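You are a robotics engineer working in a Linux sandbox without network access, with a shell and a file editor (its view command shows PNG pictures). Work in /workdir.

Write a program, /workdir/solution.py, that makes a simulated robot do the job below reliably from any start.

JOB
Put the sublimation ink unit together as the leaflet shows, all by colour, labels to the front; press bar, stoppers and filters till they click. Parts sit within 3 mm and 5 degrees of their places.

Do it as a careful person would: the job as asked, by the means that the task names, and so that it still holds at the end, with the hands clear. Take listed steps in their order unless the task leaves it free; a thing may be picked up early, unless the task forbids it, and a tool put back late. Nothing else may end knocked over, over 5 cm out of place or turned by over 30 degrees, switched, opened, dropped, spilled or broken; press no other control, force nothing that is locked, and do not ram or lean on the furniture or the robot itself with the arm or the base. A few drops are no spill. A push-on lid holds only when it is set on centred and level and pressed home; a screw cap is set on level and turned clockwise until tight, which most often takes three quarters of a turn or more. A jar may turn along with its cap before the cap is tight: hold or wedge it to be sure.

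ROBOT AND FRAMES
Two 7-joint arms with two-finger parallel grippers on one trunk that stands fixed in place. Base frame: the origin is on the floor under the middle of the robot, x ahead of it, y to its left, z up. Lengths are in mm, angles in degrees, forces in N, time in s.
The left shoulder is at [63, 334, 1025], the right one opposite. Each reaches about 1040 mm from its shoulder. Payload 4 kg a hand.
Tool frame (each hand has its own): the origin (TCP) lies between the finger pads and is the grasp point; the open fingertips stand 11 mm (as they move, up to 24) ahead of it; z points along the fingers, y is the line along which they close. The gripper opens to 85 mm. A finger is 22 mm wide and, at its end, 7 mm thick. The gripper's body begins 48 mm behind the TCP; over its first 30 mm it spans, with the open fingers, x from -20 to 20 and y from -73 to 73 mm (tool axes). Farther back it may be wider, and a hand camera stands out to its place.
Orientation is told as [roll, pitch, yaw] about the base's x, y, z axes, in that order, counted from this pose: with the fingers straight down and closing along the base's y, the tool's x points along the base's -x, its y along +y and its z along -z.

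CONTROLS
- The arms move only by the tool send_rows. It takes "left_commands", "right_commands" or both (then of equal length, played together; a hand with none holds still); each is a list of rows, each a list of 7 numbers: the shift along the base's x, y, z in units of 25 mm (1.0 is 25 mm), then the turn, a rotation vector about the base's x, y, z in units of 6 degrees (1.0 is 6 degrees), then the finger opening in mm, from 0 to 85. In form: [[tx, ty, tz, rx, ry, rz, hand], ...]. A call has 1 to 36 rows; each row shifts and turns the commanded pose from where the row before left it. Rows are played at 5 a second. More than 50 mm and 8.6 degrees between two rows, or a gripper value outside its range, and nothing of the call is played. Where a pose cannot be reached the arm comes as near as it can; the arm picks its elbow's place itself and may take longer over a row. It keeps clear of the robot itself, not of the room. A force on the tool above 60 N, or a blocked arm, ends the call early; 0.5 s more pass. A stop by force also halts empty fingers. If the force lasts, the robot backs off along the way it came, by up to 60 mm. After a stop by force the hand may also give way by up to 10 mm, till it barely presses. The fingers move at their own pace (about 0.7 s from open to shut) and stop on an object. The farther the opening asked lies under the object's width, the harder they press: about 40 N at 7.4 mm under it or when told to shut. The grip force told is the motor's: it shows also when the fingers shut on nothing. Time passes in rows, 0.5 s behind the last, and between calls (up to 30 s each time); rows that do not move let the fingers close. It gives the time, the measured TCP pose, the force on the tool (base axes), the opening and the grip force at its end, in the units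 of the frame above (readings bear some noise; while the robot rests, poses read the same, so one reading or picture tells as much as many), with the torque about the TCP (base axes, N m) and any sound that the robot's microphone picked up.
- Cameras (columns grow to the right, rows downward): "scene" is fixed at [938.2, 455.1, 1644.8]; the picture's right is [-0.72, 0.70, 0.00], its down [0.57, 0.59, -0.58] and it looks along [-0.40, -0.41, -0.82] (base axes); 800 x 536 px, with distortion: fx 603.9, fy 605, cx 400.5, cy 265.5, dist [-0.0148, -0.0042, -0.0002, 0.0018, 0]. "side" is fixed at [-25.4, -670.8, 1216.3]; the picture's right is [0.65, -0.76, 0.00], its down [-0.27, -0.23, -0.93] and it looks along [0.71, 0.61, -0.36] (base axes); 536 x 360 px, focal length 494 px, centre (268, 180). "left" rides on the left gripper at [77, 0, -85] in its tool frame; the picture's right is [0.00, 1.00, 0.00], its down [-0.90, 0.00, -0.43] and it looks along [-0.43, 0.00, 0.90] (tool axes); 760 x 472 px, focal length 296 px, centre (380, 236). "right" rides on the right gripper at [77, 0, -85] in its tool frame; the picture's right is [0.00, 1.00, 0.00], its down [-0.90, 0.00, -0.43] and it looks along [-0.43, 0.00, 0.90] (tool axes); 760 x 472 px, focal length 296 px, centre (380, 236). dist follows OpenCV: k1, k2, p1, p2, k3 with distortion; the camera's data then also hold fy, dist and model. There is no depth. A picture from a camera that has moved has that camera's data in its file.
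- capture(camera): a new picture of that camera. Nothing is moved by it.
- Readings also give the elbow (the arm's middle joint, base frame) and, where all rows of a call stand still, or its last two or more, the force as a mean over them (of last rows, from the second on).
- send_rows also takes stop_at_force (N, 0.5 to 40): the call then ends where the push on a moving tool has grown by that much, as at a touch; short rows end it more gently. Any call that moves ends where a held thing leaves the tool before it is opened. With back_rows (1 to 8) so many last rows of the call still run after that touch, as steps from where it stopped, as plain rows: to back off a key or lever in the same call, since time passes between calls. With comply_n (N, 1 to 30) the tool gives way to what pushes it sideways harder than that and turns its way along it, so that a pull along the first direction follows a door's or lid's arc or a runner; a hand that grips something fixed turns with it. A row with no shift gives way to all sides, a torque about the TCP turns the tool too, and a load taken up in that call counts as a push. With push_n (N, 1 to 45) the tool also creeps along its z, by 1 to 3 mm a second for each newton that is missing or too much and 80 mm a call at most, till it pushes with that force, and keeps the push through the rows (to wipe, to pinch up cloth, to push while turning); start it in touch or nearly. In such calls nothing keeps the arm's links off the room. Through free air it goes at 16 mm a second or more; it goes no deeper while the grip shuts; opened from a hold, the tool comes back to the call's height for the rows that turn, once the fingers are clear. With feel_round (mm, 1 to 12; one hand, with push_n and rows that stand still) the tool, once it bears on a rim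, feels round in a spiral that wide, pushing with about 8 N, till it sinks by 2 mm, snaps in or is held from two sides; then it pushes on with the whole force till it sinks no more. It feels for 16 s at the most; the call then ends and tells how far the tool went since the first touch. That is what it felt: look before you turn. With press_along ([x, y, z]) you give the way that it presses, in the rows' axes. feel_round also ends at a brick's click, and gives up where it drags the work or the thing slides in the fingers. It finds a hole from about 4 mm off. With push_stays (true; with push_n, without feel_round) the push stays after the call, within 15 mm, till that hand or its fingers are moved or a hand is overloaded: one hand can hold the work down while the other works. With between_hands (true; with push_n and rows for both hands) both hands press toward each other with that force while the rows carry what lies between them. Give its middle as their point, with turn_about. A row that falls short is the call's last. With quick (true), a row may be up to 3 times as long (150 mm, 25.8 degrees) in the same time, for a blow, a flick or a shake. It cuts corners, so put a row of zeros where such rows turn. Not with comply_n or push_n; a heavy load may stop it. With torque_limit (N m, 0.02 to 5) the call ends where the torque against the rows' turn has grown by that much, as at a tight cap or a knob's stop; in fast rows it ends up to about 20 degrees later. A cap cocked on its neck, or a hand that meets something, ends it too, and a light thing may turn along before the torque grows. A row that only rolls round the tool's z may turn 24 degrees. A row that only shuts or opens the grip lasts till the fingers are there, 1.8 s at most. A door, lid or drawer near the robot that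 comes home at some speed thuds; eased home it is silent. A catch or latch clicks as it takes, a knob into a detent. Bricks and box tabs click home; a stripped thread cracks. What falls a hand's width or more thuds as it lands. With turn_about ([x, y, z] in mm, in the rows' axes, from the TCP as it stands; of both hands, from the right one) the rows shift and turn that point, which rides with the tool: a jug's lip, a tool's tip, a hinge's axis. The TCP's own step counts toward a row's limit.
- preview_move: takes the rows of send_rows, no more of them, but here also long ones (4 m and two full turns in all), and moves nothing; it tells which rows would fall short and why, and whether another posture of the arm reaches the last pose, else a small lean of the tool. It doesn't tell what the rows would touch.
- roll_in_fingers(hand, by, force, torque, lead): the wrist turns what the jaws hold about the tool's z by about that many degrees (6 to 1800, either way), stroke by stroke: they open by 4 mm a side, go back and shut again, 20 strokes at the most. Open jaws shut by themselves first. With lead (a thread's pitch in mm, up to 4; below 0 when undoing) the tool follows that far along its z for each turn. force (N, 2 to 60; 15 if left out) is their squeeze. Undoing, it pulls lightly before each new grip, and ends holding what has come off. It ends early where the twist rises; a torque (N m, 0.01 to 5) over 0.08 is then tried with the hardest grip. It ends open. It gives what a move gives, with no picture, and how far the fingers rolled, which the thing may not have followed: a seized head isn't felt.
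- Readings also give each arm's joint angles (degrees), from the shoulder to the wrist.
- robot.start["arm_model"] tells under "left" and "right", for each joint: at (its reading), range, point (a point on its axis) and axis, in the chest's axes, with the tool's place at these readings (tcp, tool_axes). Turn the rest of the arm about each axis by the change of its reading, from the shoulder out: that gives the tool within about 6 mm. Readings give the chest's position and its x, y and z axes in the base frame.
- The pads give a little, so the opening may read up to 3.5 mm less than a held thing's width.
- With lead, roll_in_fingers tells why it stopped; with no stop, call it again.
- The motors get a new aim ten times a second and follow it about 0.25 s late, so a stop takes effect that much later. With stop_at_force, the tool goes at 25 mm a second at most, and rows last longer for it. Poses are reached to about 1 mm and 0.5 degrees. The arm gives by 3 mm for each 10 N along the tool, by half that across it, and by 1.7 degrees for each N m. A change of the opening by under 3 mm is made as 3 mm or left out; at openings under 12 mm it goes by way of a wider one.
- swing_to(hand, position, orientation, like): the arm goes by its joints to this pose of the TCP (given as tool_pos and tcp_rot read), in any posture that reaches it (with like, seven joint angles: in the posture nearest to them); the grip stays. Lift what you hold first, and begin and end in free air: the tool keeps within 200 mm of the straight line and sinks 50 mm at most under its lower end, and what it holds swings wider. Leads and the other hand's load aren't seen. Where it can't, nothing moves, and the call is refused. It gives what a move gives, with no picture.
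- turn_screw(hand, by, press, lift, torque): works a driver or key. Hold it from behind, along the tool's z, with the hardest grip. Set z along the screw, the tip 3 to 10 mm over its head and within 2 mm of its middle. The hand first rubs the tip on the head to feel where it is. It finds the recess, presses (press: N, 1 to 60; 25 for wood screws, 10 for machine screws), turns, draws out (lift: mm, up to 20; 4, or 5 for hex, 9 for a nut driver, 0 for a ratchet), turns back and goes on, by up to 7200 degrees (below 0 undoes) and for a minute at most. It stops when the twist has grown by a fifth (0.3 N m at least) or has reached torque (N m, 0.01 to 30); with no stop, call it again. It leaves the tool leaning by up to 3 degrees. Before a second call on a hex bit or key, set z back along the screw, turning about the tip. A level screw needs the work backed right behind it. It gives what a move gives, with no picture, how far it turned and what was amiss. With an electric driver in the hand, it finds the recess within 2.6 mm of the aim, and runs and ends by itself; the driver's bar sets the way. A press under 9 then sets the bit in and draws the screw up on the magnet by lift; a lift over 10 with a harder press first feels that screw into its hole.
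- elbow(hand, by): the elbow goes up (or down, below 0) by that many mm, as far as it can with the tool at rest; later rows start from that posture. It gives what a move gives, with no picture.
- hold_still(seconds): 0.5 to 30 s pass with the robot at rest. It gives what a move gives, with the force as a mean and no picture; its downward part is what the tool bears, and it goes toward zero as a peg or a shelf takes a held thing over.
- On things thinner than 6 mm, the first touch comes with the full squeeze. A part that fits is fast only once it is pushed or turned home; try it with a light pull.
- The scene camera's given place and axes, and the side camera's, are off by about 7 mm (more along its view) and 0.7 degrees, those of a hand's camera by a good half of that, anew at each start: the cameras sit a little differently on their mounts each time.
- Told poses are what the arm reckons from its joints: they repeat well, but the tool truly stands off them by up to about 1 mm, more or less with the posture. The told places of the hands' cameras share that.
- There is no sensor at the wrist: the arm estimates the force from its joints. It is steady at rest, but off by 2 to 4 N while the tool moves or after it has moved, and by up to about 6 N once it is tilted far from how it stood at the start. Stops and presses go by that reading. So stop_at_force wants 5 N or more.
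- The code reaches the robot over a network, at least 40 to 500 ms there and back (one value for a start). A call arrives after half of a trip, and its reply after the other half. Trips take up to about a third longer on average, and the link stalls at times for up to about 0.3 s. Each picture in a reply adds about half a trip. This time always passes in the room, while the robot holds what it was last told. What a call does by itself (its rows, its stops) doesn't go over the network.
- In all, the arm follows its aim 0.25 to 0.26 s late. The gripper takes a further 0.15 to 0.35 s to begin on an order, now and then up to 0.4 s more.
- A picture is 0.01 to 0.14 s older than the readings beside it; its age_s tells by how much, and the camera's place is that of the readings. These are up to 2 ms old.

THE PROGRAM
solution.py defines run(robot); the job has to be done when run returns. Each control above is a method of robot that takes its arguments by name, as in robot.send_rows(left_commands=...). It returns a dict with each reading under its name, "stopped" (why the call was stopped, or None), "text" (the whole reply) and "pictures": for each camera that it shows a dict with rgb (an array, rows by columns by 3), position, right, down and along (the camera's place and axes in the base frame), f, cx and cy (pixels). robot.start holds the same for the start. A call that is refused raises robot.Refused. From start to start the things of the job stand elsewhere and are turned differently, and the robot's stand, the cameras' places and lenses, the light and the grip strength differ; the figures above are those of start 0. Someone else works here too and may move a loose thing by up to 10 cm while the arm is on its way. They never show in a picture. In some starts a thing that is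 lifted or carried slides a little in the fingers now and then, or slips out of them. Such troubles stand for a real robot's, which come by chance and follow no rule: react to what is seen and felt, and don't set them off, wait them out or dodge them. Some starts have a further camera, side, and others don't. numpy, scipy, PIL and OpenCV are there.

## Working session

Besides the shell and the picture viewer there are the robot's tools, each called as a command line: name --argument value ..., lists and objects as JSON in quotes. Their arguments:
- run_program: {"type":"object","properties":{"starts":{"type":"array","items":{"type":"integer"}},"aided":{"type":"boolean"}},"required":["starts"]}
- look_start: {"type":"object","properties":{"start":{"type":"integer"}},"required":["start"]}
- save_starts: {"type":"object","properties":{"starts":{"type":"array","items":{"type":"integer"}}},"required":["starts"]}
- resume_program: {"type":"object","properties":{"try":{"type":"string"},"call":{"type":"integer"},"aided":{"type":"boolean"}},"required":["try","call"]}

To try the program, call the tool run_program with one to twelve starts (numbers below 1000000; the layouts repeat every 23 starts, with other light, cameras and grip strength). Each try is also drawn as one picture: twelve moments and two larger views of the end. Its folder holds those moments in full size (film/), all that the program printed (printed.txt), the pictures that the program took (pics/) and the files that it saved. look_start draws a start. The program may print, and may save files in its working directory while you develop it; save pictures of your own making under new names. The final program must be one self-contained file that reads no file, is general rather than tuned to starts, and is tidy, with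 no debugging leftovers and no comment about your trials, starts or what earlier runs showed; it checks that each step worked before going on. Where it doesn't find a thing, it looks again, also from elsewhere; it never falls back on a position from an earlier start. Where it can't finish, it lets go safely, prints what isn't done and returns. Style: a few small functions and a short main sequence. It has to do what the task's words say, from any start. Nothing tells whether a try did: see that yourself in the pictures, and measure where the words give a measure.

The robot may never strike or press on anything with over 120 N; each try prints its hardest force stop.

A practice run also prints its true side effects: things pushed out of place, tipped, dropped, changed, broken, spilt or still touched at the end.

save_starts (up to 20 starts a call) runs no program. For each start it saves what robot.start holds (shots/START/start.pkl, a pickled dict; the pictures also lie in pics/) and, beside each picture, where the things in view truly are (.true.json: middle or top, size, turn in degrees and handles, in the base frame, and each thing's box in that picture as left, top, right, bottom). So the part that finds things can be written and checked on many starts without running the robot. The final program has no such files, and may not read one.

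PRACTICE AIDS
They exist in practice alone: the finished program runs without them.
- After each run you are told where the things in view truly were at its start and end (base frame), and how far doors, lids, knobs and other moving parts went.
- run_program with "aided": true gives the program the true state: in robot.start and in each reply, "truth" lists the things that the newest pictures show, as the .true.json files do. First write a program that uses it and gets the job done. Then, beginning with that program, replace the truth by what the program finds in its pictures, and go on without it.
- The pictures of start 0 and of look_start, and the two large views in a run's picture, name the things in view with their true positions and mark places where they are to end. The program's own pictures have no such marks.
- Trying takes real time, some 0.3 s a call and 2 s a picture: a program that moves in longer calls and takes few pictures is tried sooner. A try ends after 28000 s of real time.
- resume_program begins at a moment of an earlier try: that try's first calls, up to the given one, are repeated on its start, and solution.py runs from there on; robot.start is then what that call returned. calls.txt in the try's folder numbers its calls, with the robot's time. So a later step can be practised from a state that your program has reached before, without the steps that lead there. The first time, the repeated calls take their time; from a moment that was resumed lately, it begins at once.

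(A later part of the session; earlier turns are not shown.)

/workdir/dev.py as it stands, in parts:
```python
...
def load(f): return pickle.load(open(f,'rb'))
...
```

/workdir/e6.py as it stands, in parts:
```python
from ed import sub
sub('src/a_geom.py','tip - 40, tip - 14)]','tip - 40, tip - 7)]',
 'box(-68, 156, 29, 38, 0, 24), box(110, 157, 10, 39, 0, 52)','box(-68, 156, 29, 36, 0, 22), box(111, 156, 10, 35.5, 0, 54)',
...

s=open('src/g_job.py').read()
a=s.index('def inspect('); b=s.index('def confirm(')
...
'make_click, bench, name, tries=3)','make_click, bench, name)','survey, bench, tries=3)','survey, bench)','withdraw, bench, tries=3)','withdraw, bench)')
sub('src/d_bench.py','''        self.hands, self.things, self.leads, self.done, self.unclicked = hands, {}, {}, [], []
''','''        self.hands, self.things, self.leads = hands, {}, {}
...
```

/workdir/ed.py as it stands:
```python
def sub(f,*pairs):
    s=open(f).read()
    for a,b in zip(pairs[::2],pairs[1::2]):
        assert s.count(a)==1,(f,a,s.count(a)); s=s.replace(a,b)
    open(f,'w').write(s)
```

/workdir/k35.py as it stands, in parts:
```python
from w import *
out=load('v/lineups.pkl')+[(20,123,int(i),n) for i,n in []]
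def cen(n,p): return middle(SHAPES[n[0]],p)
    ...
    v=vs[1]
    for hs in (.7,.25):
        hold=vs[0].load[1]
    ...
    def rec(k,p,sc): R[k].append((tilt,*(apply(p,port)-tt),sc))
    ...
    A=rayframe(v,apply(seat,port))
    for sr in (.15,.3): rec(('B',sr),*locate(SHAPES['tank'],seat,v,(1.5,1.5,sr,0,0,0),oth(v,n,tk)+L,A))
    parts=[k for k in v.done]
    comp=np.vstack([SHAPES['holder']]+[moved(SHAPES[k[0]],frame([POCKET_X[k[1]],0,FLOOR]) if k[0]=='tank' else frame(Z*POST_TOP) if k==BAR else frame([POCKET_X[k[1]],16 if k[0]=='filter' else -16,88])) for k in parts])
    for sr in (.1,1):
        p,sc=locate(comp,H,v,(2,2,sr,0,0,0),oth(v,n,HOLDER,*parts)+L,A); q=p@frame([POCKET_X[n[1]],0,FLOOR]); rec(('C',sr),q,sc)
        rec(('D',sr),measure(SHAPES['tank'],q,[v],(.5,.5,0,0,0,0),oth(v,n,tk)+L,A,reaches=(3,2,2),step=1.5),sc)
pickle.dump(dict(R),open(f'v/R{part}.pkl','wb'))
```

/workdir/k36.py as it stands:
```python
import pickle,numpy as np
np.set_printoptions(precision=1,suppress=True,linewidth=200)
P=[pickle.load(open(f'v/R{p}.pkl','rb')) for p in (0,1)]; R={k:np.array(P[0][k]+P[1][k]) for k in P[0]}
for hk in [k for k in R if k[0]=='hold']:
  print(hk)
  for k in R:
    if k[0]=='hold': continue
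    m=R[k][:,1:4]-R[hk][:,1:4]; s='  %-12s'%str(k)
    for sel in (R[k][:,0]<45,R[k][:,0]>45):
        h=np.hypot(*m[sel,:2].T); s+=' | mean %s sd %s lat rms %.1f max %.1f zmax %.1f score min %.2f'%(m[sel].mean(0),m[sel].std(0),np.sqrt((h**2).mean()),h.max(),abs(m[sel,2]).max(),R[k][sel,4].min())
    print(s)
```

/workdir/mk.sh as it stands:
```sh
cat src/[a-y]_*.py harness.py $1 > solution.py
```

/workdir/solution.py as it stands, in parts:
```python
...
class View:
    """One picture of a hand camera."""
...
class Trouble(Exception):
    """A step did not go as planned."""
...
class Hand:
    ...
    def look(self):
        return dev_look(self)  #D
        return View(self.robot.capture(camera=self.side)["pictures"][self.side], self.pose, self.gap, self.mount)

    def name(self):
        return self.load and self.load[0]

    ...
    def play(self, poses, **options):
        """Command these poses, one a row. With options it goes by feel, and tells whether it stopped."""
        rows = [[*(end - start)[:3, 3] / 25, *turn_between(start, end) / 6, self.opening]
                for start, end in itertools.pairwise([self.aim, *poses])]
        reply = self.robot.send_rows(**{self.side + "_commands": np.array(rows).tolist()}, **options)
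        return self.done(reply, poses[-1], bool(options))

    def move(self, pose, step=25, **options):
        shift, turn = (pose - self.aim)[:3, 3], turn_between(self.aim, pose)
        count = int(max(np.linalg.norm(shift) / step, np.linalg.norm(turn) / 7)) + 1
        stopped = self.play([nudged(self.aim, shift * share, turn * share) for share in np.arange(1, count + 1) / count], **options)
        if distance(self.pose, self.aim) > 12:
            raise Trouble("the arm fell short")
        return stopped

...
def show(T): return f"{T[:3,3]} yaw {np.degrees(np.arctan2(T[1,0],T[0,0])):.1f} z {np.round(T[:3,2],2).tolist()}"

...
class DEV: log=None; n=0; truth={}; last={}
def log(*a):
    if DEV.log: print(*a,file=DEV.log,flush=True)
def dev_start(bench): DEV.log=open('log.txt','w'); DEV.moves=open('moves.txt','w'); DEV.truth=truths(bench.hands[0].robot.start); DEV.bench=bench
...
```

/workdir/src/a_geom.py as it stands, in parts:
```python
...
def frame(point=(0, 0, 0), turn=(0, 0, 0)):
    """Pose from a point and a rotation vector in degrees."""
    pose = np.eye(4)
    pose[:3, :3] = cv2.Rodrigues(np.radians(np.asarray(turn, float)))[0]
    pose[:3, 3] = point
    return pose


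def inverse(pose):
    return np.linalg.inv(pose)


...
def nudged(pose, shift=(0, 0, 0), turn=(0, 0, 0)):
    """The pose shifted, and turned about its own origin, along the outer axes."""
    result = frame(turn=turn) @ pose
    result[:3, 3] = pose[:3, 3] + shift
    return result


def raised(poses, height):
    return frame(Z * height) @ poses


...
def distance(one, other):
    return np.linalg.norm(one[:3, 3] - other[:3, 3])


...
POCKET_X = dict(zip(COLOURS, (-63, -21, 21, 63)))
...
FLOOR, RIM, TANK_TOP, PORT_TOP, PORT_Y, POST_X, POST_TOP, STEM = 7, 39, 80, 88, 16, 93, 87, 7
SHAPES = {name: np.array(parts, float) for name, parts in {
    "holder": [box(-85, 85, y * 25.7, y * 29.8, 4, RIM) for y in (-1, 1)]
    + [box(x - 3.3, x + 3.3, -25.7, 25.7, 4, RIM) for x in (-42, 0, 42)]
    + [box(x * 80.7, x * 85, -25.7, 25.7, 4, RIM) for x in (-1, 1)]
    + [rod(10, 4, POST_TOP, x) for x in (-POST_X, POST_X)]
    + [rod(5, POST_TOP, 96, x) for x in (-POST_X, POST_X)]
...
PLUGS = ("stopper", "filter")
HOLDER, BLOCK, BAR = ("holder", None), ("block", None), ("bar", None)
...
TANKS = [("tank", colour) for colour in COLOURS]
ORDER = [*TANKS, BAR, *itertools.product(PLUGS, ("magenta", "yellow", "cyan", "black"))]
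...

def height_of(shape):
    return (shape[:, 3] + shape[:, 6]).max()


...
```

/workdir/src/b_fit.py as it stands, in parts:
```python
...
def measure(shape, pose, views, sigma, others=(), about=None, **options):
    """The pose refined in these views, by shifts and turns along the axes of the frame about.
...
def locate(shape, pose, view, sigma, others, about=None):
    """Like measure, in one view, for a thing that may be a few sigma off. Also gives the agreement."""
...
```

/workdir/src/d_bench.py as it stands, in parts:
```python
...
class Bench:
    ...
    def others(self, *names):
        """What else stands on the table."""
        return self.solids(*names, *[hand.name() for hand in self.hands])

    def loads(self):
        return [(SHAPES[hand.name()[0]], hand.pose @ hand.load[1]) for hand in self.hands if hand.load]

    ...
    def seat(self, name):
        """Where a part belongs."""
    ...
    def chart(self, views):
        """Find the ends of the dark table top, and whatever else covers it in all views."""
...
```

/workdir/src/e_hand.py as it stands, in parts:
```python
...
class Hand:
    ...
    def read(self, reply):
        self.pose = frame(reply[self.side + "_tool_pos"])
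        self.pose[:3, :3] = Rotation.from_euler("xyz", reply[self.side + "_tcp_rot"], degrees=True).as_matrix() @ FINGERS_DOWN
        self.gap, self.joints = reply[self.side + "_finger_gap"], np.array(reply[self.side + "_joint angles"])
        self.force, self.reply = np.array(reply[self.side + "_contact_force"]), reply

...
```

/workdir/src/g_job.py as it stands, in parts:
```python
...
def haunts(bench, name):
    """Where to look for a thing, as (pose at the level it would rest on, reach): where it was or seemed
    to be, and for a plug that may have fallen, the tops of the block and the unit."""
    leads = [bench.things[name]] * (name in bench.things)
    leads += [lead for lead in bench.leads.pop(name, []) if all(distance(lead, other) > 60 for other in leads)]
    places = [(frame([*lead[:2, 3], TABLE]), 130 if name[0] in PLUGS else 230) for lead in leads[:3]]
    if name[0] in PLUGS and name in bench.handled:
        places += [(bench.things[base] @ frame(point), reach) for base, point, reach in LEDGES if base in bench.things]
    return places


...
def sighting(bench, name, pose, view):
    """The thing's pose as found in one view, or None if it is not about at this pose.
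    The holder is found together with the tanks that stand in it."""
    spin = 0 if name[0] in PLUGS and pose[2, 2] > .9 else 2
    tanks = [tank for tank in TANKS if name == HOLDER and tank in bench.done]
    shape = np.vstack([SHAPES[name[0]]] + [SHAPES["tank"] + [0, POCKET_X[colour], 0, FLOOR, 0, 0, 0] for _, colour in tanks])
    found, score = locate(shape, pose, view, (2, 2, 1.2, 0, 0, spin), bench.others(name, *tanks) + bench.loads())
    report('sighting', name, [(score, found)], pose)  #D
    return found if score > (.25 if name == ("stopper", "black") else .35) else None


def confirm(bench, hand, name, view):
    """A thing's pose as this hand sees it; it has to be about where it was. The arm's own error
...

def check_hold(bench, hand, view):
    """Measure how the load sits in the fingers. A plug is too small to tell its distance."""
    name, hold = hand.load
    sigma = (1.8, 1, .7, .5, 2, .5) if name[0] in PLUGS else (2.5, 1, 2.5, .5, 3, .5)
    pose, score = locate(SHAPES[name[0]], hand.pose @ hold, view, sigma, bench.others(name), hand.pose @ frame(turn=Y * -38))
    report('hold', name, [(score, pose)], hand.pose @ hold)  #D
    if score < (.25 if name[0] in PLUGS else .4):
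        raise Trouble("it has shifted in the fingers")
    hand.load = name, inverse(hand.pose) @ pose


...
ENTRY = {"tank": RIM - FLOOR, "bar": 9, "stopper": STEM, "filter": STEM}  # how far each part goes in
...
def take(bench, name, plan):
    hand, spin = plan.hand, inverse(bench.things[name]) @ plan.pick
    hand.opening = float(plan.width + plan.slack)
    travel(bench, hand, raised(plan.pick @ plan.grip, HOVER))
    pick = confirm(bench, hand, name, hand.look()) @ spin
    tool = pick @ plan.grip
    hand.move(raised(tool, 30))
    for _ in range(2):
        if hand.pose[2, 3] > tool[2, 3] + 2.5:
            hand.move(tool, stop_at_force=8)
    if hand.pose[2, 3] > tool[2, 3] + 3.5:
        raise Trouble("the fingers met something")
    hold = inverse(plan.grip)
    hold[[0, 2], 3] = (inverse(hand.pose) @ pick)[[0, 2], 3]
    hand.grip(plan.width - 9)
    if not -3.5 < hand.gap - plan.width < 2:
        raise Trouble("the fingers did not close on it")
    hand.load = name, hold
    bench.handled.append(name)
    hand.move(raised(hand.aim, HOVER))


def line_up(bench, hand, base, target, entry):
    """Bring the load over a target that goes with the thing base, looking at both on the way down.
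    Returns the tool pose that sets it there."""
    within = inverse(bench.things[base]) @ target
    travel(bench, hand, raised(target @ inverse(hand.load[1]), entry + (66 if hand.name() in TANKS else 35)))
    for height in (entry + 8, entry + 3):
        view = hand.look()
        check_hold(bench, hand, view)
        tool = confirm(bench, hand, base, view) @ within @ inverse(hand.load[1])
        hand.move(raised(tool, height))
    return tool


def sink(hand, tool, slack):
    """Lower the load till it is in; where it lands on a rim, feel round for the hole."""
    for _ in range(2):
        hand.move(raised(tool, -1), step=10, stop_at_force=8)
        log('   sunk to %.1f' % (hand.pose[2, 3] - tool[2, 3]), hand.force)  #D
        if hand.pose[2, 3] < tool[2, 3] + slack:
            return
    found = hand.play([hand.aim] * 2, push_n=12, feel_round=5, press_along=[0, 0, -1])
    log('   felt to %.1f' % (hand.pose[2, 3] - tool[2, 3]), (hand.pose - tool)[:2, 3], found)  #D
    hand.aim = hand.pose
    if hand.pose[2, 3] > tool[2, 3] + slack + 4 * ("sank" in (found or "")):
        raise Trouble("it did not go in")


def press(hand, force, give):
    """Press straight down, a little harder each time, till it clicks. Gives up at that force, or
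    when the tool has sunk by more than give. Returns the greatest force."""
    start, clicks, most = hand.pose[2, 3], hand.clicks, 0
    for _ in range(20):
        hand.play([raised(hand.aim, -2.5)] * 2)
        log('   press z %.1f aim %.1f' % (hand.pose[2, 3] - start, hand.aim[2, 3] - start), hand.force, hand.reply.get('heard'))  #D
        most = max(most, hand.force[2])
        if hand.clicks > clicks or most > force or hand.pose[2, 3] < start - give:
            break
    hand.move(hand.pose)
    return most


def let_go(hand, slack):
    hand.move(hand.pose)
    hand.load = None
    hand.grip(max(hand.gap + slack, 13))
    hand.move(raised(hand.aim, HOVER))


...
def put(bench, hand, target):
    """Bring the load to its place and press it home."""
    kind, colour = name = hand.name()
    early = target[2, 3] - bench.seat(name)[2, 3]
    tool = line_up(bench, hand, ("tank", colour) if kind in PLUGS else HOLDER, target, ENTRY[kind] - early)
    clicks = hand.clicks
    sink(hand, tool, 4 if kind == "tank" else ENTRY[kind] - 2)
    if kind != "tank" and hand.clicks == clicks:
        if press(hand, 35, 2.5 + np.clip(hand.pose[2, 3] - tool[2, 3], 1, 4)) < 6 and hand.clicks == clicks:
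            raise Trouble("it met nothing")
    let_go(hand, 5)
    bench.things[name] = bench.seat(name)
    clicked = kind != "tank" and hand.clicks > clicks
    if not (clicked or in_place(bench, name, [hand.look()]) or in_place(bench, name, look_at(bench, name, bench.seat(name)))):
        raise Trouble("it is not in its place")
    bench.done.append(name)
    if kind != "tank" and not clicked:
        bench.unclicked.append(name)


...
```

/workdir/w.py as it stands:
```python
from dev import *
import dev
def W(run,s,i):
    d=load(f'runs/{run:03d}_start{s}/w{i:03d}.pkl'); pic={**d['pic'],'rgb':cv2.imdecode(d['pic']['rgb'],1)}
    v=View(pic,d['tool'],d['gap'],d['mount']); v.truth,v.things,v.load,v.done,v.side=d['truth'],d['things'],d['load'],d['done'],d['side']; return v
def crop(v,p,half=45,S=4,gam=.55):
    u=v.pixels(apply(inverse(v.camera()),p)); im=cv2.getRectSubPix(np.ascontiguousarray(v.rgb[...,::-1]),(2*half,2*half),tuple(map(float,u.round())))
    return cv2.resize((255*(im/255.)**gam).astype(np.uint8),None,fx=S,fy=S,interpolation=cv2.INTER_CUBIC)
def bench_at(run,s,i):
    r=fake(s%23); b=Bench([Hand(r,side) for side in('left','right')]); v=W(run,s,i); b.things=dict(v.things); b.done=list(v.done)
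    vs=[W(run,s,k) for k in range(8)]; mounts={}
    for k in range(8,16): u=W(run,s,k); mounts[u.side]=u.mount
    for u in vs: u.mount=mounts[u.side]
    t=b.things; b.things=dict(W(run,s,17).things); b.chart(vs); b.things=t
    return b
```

View /workdir/v/a.png

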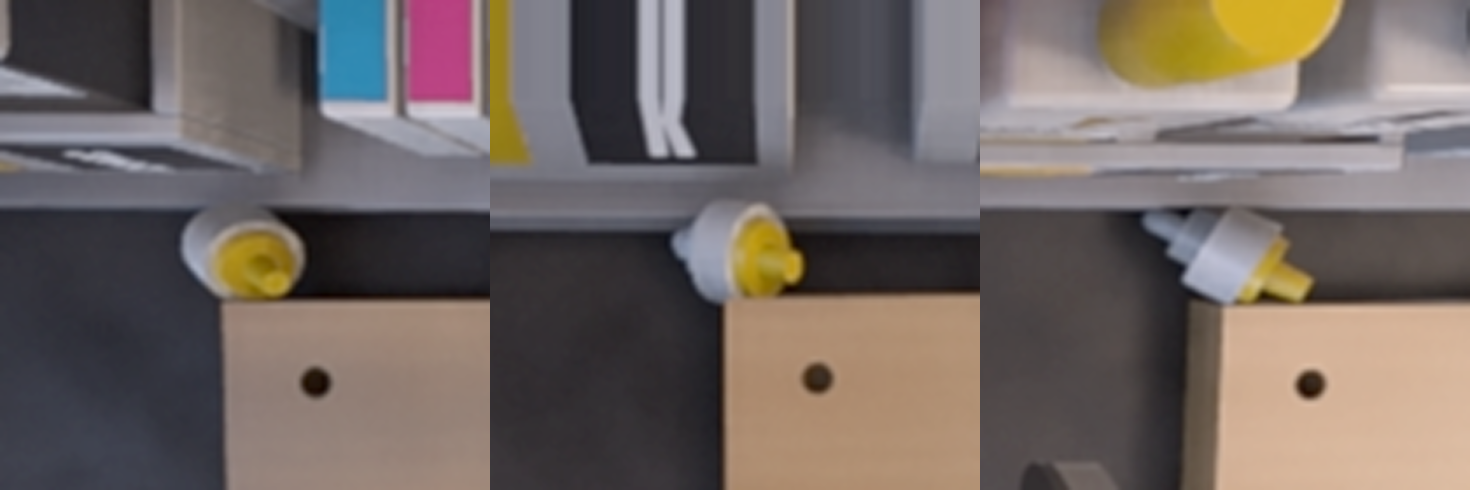

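```bash
cd /workdir && export OMP_NUM_THREADS=1 OPENBLAS_NUM_THREADS=1 && python3 - <<'E'
s=open('k35.py').read()
s=s.replace("[(20,123,int(i),n) for i,n in []]","[(20,123,75,('stopper','black')),(20,123,122,('filter','black'))]")
s=s.replace("for hs in (.7,.25):","for hs in (.7,):")
a=s.index("    for sr in (.15,.3)"); b=s.index("    parts=")
s=s[:a]+s[b:]
a=s.index("    for sr in (.1,1):"); b=s.index("pickle.dump")
s=s[:a]+'''    for key,sig,ab in (('ray',(2,2,1,0,0,0),A),('world',(2,2,1.2,0,0,2),None),('world0',(2,2,1.2,0,0,0),None),('z.2',(2,2,.2,0,0,.5),None)):
        p,sc=locate(comp,H,v,sig,oth(v,n,HOLDER,*parts)+L,ab); q=p@frame([POCKET_X[n[1]],0,FLOOR]); rec(('C',key),q,sc)
        rec(('D',key),measure(SHAPES['tank'],q,[v],(.3,.3,0,0,0,0),oth(v,n,tk)+L,reaches=(3,2,2),step=1.5),sc)
'''+s[b:]
open('k35.py','w').write(s)
E
(python3 k35.py 0 & python3 k35.py 1; wait); python3 k36.py
```

```text
('hold', 0.7)
  seat         | mean [-0.2 -0.   1.3] sd [1.9 1.4 1.3] lat rms 2.4 max 4.7 zmax 5.4 score min 0.00 | mean [-0.8 -0.2  1.6] sd [1.8 1.2 1.1] lat rms 2.3 max 4.5 zmax 3.8 score min 0.00
  A            | mean [0.2 0.  0.1] sd [1.6 0.9 1.6] lat rms 1.8 max 5.4 zmax 4.6 score min 0.49 | mean [-1.5 -0.   1.4] sd [1.6 0.8 1.3] lat rms 2.3 max 4.3 zmax 3.8 score min 0.22
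  ('C', 'ray') | mean [-0.4  0.2  1.2] sd [1.5 1.1 1.3] lat rms 1.9 max 6.1 zmax 4.9 score min 0.46 | mean [-0.8  0.2  0.9] sd [1.5 0.9 1.2] lat rms 2.0 max 5.0 zmax 3.5 score min 0.41
  ('D', 'ray') | mean [-0.2  0.2  1.2] sd [1.4 0.9 1.3] lat rms 1.7 max 5.4 zmax 4.9 score min 0.46 | mean [-0.8  0.1  0.9] sd [1.5 0.9 1.2] lat rms 1.9 max 5.0 zmax 3.5 score min 0.41
  ('C', 'world') | mean [-0.3  0.1  1.2] sd [1.5 1.1 1.4] lat rms 1.9 max 6.0 zmax 4.9 score min 0.54 | mean [-0.8  0.1  0.9] sd [1.3 1.  1.2] lat rms 1.8 max 3.4 zmax 3.6 score min 0.42
  ('D', 'world') | mean [-0.1  0.2  1.2] sd [1.5 1.  1.4] lat rms 1.8 max 5.4 zmax 4.9 score min 0.54 | mean [-0.8  0.   0.9] sd [1.3 0.9 1.2] lat rms 1.8 max 3.4 zmax 3.6 score min 0.42
  ('C', 'world0') | mean [-0.3  0.2  1.2] sd [1.5 1.1 1.3] lat rms 1.9 max 6.1 zmax 4.9 score min 0.47 | mean [-0.8  0.1  0.9] sd [1.6 1.  1.2] lat rms 2.1 max 5.2 zmax 3.5 score min 0.40
  ('D', 'world0') | mean [-0.2  0.2  1.2] sd [1.4 0.9 1.3] lat rms 1.7 max 5.4 zmax 4.9 score min 0.47 | mean [-0.8  0.1  0.9] sd [1.5 1.  1.2] lat rms 2.0 max 5.1 zmax 3.5 score min 0.40
  ('C', 'z.2') | mean [-0.3  0.1  1.2] sd [1.5 1.1 1.3] lat rms 1.9 max 6.0 zmax 5.0 score min 0.55 | mean [-1.1  0.1  1.3] sd [1.2 1.1 1.2] lat rms 1.9 max 3.7 zmax 3.2 score min 0.42
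  ('D', 'z.2') | mean [-0.2  0.1  1.2] sd [1.4 0.8 1.3] lat rms 1.7 max 5.4 zmax 5.0 score min 0.55 | mean [-1.1  0.1  1.3] sd [1.1 1.  1.2] lat rms 1.9 max 3.6 zmax 3.2 score min 0.42
```

```bash
cd /workdir && cp -r src src_old3 && python3 - <<'E'
from ed import sub
sub('src/g_job.py',
'''    leads = [bench.things[name]] * (name in bench.things)
''','''    leads = [bench.things[name]] if name in bench.things else []
''',
'''    The holder is found together with the tanks that stand in it."""
    spin = 0 if name[0] in PLUGS and pose[2, 2] > .9 else 2
    tanks = [tank for tank in TANKS if name == HOLDER and tank in bench.done]
    shape = np.vstack([SHAPES[name[0]]] + [SHAPES["tank"] + [0, POCKET_X[colour], 0, FLOOR, 0, 0, 0] for _, colour in tanks])
    found, score = locate(shape, pose, view, (2, 2, 1.2, 0, 0, spin), bench.others(name, *tanks) + bench.loads())
''','''    The holder is found together with the parts that are mounted on it."""
    spin, parts = 0 if name[0] in PLUGS and pose[2, 2] > .9 else 2, bench.done * (name == HOLDER)
    shape = np.vstack([SHAPES[name[0]]] + [SHAPES[part[0]] + [0, *mounting(part)[:3, 3], 0, 0, 0] for part in parts])
    found, score = locate(shape, pose, view, (2, 2, 1.2, 0, 0, spin), bench.others(name, *parts) + bench.loads())
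''',
'''def check_hold(bench, hand, view):
    """Measure how the load sits in the fingers. A plug is too small to tell its distance."""
''','''def check_hold(bench, hand, view):
    """Measure how the load sits in the fingers; tells whether it was seen there. A plug is too small to tell its distance."""
''',
'''    if score < (.25 if name[0] in PLUGS else .4):
        raise Trouble("it has shifted in the fingers")
    hand.load = name, inverse(hand.pose) @ pose
''','''    seen = score > (.25 if name[0] in PLUGS else .4)
    hand.load = name, inverse(hand.pose) @ pose if seen else hold
    return seen
''',
'''    for height in (entry + 8, entry + 3):
        view = hand.look()
        check_hold(bench, hand, view)
        tool = confirm(bench, hand, base, view) @ within @ inverse(hand.load[1])
        hand.move(raised(tool, height))
    return tool
''','''    seen = False
    for height in (entry + 8, entry + 3):
        view = hand.look()
        seen |= check_hold(bench, hand, view)
        if not seen:
            raise Trouble("it has shifted in the fingers")
        tool = confirm(bench, hand, base, view) @ within @ inverse(hand.load[1])
        hand.move(raised(tool, height))
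    return tool
''',
'''def sink(hand, tool, slack):
    """Lower the load till it is in; where it lands on a rim, feel round for the hole."""
    for _ in range(2):
        hand.move(raised(tool, -1), step=10, stop_at_force=8)
        log('   sunk to %.1f' % (hand.pose[2, 3] - tool[2, 3]), hand.force)  #D
        if hand.pose[2, 3] < tool[2, 3] + slack:
            return
    found = hand.play([hand.aim] * 2, push_n=12, feel_round=5, press_along=[0, 0, -1])
    log('   felt to %.1f' % (hand.pose[2, 3] - tool[2, 3]), (hand.pose - tool)[:2, 3], found)  #D
    hand.aim = hand.pose
    if hand.pose[2, 3] > tool[2, 3] + slack + 4 * ("sank" in (found or "")):
        raise Trouble("it did not go in")
''','''def sink(hand, tool, slack):
    """Lower the load till it is in; where it may have landed on a rim, feel round for the hole."""
    clicks = hand.clicks
    for allowed in (7, slack):
        if hand.pose[2, 3] > tool[2, 3] + 7:
            hand.move(raised(tool, -1), step=10, stop_at_force=8)
            log('   sunk to %.1f' % (hand.pose[2, 3] - tool[2, 3]), hand.force)  #D
    if hand.pose[2, 3] < tool[2, 3] + slack or hand.clicks > clicks:
        return
    found = hand.play([hand.aim] * 2, push_n=12, feel_round=5, press_along=[0, 0, -1])
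    log('   felt to %.1f' % (hand.pose[2, 3] - tool[2, 3]), (hand.pose - tool)[:2, 3], found, hand.reply.get('heard'))  #D
    hand.aim = hand.pose
    if hand.clicks == clicks and hand.pose[2, 3] > tool[2, 3] + slack + 6 * ("sank" in (found or "")):
        raise Trouble("it did not go in")
'''.replace("for allowed in (7, slack):","for _ in range(2):"),
'''    start, clicks, most = hand.pose[2, 3], hand.clicks, 0
''','''    start, clicks, most = hand.pose, hand.clicks, 0
''',
'''        log('   press z %.1f aim %.1f' % (hand.pose[2, 3] - start, hand.aim[2, 3] - start), hand.force, hand.reply.get('heard'))  #D
        most = max(most, hand.force[2])
        if hand.clicks > clicks or most > force or hand.pose[2, 3] < start - give:
            break
''','''        most, (*drift, rise) = max(most, hand.force[2]), (hand.pose - start)[:3, 3]
        log('   press z %.1f aim %.1f' % (rise, (hand.aim - start)[2, 3]), hand.force, hand.reply.get('heard'), 'drift %.1f' % np.hypot(*drift))  #D
        if hand.clicks > clicks or most > force or rise < -give:
            break
        if np.hypot(*drift) > 4:
            raise Trouble("it tips over")
''',
'''    kind, colour = name = hand.name()
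    early = target[2, 3] - bench.seat(name)[2, 3]
    tool = line_up(bench, hand, ("tank", colour) if kind in PLUGS else HOLDER, target, ENTRY[kind] - early)
    clicks = hand.clicks
    sink(hand, tool, 4 if kind == "tank" else ENTRY[kind] - 2)
''','''    kind, _ = name = hand.name()
    early = target[2, 3] - bench.seat(name)[2, 3]
    tool = line_up(bench, hand, HOLDER, target, ENTRY[kind] - early)
    clicks = hand.clicks
    sink(hand, tool, 2.3 if kind in PLUGS else 4)
''')
sub('src/d_bench.py','''        kind, colour = name
        if kind == "bar":
            return self.things[HOLDER] @ frame(Z * POST_TOP)
        if kind == "tank":
            return self.things[HOLDER] @ frame([POCKET_X[colour], 0, FLOOR])
        return self.things["tank", colour] @ frame([0, PORT_Y if kind == "filter" else -PORT_Y, PORT_TOP - STEM])
''','''        return self.things[HOLDER] @ mounting(name)
''')
sub('src/a_geom.py','''def height_of(shape):''','''def mounting(name):
    """A part's place in the holder's frame."""
    kind, colour = name
    if kind in PLUGS:
        return frame([POCKET_X[colour], PORT_Y if kind == "filter" else -PORT_Y, FLOOR + PORT_TOP - STEM])
    return frame(Z * POST_TOP if name == BAR else [POCKET_X[colour], 0, FLOOR])


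def height_of(shape):''')
E
cat > resume_base.py <<'E'

def restore(robot, run_, s, i):
    import types
    st=pickle.load(open(f'/workdir/shots/{s%23}/start.pkl','rb'))
    hands=[Hand(types.SimpleNamespace(start=st),side) for side in("left","right")]; bench=Bench(hands)
    def W(k):
        d=pickle.load(open(f'/workdir/runs/{run_:03d}_start{s}/w{k:03d}.pkl','rb')); d['view']=View({**d['pic'],'rgb':cv2.imdecode(d['pic']['rgb'],1)},d['tool'],d['gap'],d['mount']); return d
    mounts={d['side']:d['mount'] for d in map(W,range(8,16))}; d=W(i)
    for h in hands:
        h.robot=robot; h.read(robot.start); h.aim=h.pose; h.mount[:]=mounts[h.side]; h.opening=float(round(h.gap)); h.parked=h.side!=d['side']
        if h.side==d['side'] and d['load']: h.load=d['load']; h.opening=float(round(h.gap+.5)-9)
    vs=[W(k) for k in range(8)]
    for u in vs: u['view'].mount=mounts[u['side']]
    bench.things=dict(W(17)['things']); bench.chart([u['view'] for u in vs]); bench.things=dict(d['things']); bench.done=list(d['done']); bench.handled=list(ORDER)
    dev_start(bench); DEV.truth=d['truth']
    return bench,[h for h in hands if h.side==d['side']][0]
E
cat > x_a.py <<'E'

def run(robot):
    bench,hand=restore(robot,20,118,107)
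    tool=raised(hand.pose,-10+.3)
    tool=nudged(tool,OFF); hand.move(raised(tool,10))
    try:
        sink(hand,tool,SL)
        if not hand.clicks: press(hand,35,2.5 + np.clip(hand.pose[2, 3] - tool[2, 3], 1, 4))
        let_go(hand,5)
    except Trouble as e: log('TROUBLE',e)
    hand.look(); log(show(DEV.truth['filter','black']),hand.reply['clock'])
    print(open('log.txt').read())
OFF=[0,0,0]; SL=2.3
E
sh mk.sh "resume_base.py x_a.py"; python3 -m py_compile solution.py
```

```text
(no output)
```

resume_program --try "020_start118" --call 764 --aided true

```text
start 118: the program ran to its end; ended at 1336 s after 13 calls; force stops 0; side effects: ink filter magenta on the floor; picture: runs/021_start118/film.png
truly, at the start (base frame, mm): ink tank holder middle [783.0, 89.0, 808.0], turned 91.0 degrees; cyan ink tank middle [584.0, 73.0, 804.0], turned 52.0 degrees; magenta ink tank middle [605.0, 437.0, 804.0], turned 119.0 degrees; yellow ink tank middle [698.0, 245.0, 804.0], turned -76.0 degrees; black ink tank middle [806.0, 339.0, 804.0], turned 24.0 degrees; retaining bar middle [568.0, 251.0, 766.0], turned -89.0 degrees; cyan fill stopper middle [724.0, -78.0, 767.0], turned -75.0 degrees; magenta fill stopper middle [645.0, 222.0, 767.0], turned 76.0 degrees; yellow fill stopper middle [691.0, 177.0, 767.0], turned -19.0 degrees; black fill stopper middle [670.0, 131.0, 767.0], turned -91.0 degrees; cyan air filter middle [562.0, -56.0, 768.0], turned 172.0 degrees; magenta air filter middle [704.0, -6.0, 768.0], turned 161.0 degrees; yellow air filter middle [697.0, 80.0, 768.0], turned -111.0 degrees; black air filter middle [627.0, 168.0, 768.0], turned -167.0 degrees; plug block middle [630.0, -55.0, 766.0], turned -90.0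 degrees
truly, at the end (base frame, mm): ink tank holder middle [783.0, 89.0, 808.0], turned 91.0 degrees; cyan ink tank middle [786.0, -6.0, 811.0], turned 91.0 degrees; magenta ink tank middle [786.0, 36.0, 811.0], turned 91.0 degrees; yellow ink tank middle [785.0, 78.0, 811.0], turned 90.0 degrees; black ink tank middle [784.0, 120.0, 811.0], turned 91.0 degrees; retaining bar middle [785.0, 57.0, 866.0], turned 91.0 degrees; cyan fill stopper middle [802.0, -6.0, 858.0], turned -169.0 degrees; magenta fill stopper middle [802.0, 36.0, 858.0], turned 163.0 degrees; yellow fill stopper middle [801.0, 78.0, 858.0], turned 89.0 degrees; black fill stopper middle [800.0, 121.0, 858.0], turned -148.0 degrees; cyan air filter middle [770.0, -6.0, 863.0], turned -179.0 degrees; magenta air filter middle [1181.0, 110.0, 8.0], turned -15.0 degrees; yellow air filter middle [769.0, 77.0, 864.0], turned -179.0 degrees; black air filter middle [768.0, 120.0, 863.0], turned 180.0 degrees; wave transfer middle [915.0, 145.0, 760.0], its own corners [[870.0, 199.0, 760.0], [861.0, 100.0, 760.0], [960.0, 91.0, 760.0], [969.0, 190.0, 760.0]], 100% lying open; lint roller middle [873.0, -90.0, 786.0], turned -86.0 degrees
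truly, parts that move: sticky roll turns from 0 (shut) to 360 (open) degrees: 0 at the start, 0 to 0 on the way, 0 at the end
   sunk to -1.1 [ 3.2 -2.4  1.1]
   press z -0.4 aim -2.4 [ 2.6 -2.2  3.5] None drift 0.7
   press z -0.5 aim -4.9 [ 2.4 -2.2  5.7] None drift 1.5
   press z -0.7 aim -7.4 [ 2.  -1.8  7.6] None drift 1.5
   press z -0.8 aim -9.9 [ 3.2 -2.2  9.1] None drift 1.5
   press z -1.0 aim -12.4 [ 2.1 -2.1 12.5] None drift 1.7
   press z -2.0 aim -14.9 [ 0.6 -1.9 14.8] snap drift 1.6
[768. 120. 848.] yaw 180.0 z [0.0, 0.0, 1.0] 1335.6
```

```bash
cd /workdir && ls && wc -l src/*.py && cat mk.sh && cat harness.py && cat x_a.py resume_base.py
```

```text
__pycache__
base.py
cal1.py
crop.py
dev.py
dims.py
dims2.py
e1.py
e2.py
e3.py
e4.py
e5.py
e6.py
ed.py
exp.py
exp2.py
exp3.py
f_move.old
fing.py
harness.py
k1.py
k10.py
k11.py
k12.py
k13.py
k14.py
k2.py
k20.py
k21.py
k22.py
k23.py
k24.py
k25.py
k26.py
k27.py
k28.py
k29.py
k3.py
k30.py
k31.py
k32.py
k33.py
k34.py
k35.py
k36.py
k37.py
k4.py
k5.py
k6.py
k7.py
k8.py
k9.py
lg.sh
m5.pkl
mk.sh
off.py
p1.py
p2.py
p3.py
p4.py
p5.py
pics
q1.py
rect.py
resume_base.py
runs
shots
solution.py
src
src_old1
src_old2
src_old3
st1.py
st2.py
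start0
t1.py
t2.py
t3.py
t4.py
t5.py
t6.py
t7.py
t8.py
t9.py
tab.py
u1.py
u2.py
u3.py
u4.py
u5.py
u6.py
u7.py
u8.py
u9.py
v
w.py
x_a.py
x_black.py
  207 src/a_geom.py
  200 src/b_fit.py
  185 src/c_find.py
   90 src/d_bench.py
   77 src/d_grip.py
  135 src/e_hand.py
  221 src/f_move.py
  372 src/g_job.py
 1487 total
cat src/[a-y]_*.py harness.py $1 > solution.py
# development harness: truth as detector
import pickle, sys, time

np.set_printoptions(suppress=True, linewidth=170, precision=1)
KINDS = {"ink tank holder": "holder", "retaining bar": "bar", "plug block": "block", "leaflet": "leaflet"}
SHAPES["leaflet"] = np.array([box(-210, 210, -97, 97, 0, 265)], float)
def true_pose(t):
    n = t['name']; w = n.split()
    name = (KINDS[n], None) if n in KINDS else ({"tank": "tank", "stopper": "stopper", "filter": "filter"}[w[-1]], w[0])
    R = frame(t['centre'], Z * t['yaw']); kind = name[0]
    if kind in PLUGS: R = R @ frame(turn=-t['tilt'] * Y)
    elif t['tilt'] > 3: R = R @ frame(turn=t['tilt'] * X)
    return name, R @ frame([-32 * (kind == 'holder'), 0, -t['size'][2] / 2])
def truths(reply):
    T = reply.get('truth') or []
    if isinstance(T, dict): T = T.get('things', [])
    return dict(true_pose(t) for t in T if t['name'] in KINDS or t['name'].split()[-1] in ('tank', 'stopper', 'filter'))
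def show(T): return f"{T[:3,3]} yaw {np.degrees(np.arctan2(T[1,0],T[0,0])):.1f} z {np.round(T[:3,2],2).tolist()}"

DEBUG=False
class DEV: log=None; n=0; truth={}; last={}
def log(*a):
    if DEV.log: print(*a,file=DEV.log,flush=True)
def dev_start(bench): DEV.log=open('log.txt','w'); DEV.moves=open('moves.txt','w'); DEV.truth=truths(bench.hands[0].robot.start); DEV.bench=bench
def dev_look(hand):
    rep=hand.robot.capture(camera=hand.side); pic=rep['pictures'][hand.side]; v=View(pic,hand.pose,hand.gap,hand.mount)
    DEV.last=truths(rep); DEV.truth.update(DEV.last); b=DEV.bench
    pickle.dump(dict(pic={**pic,'rgb':cv2.imencode('.png',pic['rgb'])[1]},tool=hand.pose,gap=hand.gap,mount=hand.mount.copy(),truth=dict(DEV.truth),side=hand.side,things=dict(b.things),load=hand.load,done=list(b.done)),open('w%03d.pkl'%DEV.n,'wb')); DEV.n+=1; return v
def state(hand):
    r=hand.reply; extra={k:v for k,v in r.items() if not any(k.endswith(e) for e in('tool_pos','tcp_rot','contact_force','torque','finger_gap','finger_force','angles','elbow','mean force','z of')) and k not in('text','pictures','truth','clock','chest position','chest axes') and v}
    if DEV.log: print(f"w{DEV.n} {hand.side[0]} t {r['clock']} p {hand.pose[:3,3]} aim-p {(hand.aim-hand.pose)[:3,3]} F {hand.force} gap {hand.gap} ff {r[hand.side+'_finger_force']} q {np.round(hand.joints).astype(int).tolist()}",extra or '',file=DEV.moves,flush=True)
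def err(n,p,t):
    c=Z*(SHAPES[n[0]][:,3]+SHAPES[n[0]][:,6]).max()/2; d=apply(p,c)-apply(t,c)
    if n[0] in PLUGS: a=np.degrees(np.arccos(np.clip(p[:3,2]@t[:3,2],-1,1)))
    else: a=min(np.linalg.norm(turn_between(q,t)) for q in ([p] if n[0] in('tank','holder') else [p,p@frame(turn=Z*180)]))
    return d,a
def report(tag,name,found,before=None):
    t=DEV.truth.get(name); s=f'  w{DEV.n-1} {tag} {title(name)}'
    for i,(r,p) in enumerate(found[:3]):
        s+=' | %.2f'%r
        if t is not None: d,a=err(name,p,t); s+=' err %s %.1f'%(d,a) if i==0 else ' (%.0f %.0f)'%(np.linalg.norm(d),a)
        elif i==0: s+=' '+show(p)
        if before is not None: d,a=err(name,p,before); s+=' moved %s %.1f'%(d,a)
    log(s)

def run(robot):
    bench,hand=restore(robot,20,118,107)
    tool=raised(hand.pose,-10+.3)
    tool=nudged(tool,OFF); hand.move(raised(tool,10))
    try:
        sink(hand,tool,SL)
        if not hand.clicks: press(hand,35,2.5 + np.clip(hand.pose[2, 3] - tool[2, 3], 1, 4))
        let_go(hand,5)
    except Trouble as e: log('TROUBLE',e)
    hand.look(); log(show(DEV.truth['filter','black']),hand.reply['clock'])
    print(open('log.txt').read())
OFF=[0,0,0]; SL=2.3

def restore(robot, run_, s, i):
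    import types
    st=pickle.load(open(f'/workdir/shots/{s%23}/start.pkl','rb'))
    hands=[Hand(types.SimpleNamespace(start=st),side) for side in("left","right")]; bench=Bench(hands)
    def W(k):
        d=pickle.load(open(f'/workdir/runs/{run_:03d}_start{s}/w{k:03d}.pkl','rb')); d['view']=View({**d['pic'],'rgb':cv2.imdecode(d['pic']['rgb'],1)},d['tool'],d['gap'],d['mount']); return d
    mounts={d['side']:d['mount'] for d in map(W,range(8,16))}; d=W(i)
    for h in hands:
        h.robot=robot; h.read(robot.start); h.aim=h.pose; h.mount[:]=mounts[h.side]; h.opening=float(round(h.gap)); h.parked=h.side!=d['side']
        if h.side==d['side'] and d['load']: h.load=d['load']; h.opening=float(round(h.gap+.5)-9)
    vs=[W(k) for k in range(8)]
    for u in vs: u['view'].mount=mounts[u['side']]
    bench.things=dict(W(17)['things']); bench.chart([u['view'] for u in vs]); bench.things=dict(d['things']); bench.done=list(d['done']); bench.handled=list(ORDER)
    dev_start(bench); DEV.truth=d['truth']
    return bench,[h for h in hands if h.side==d['side']][0]
```

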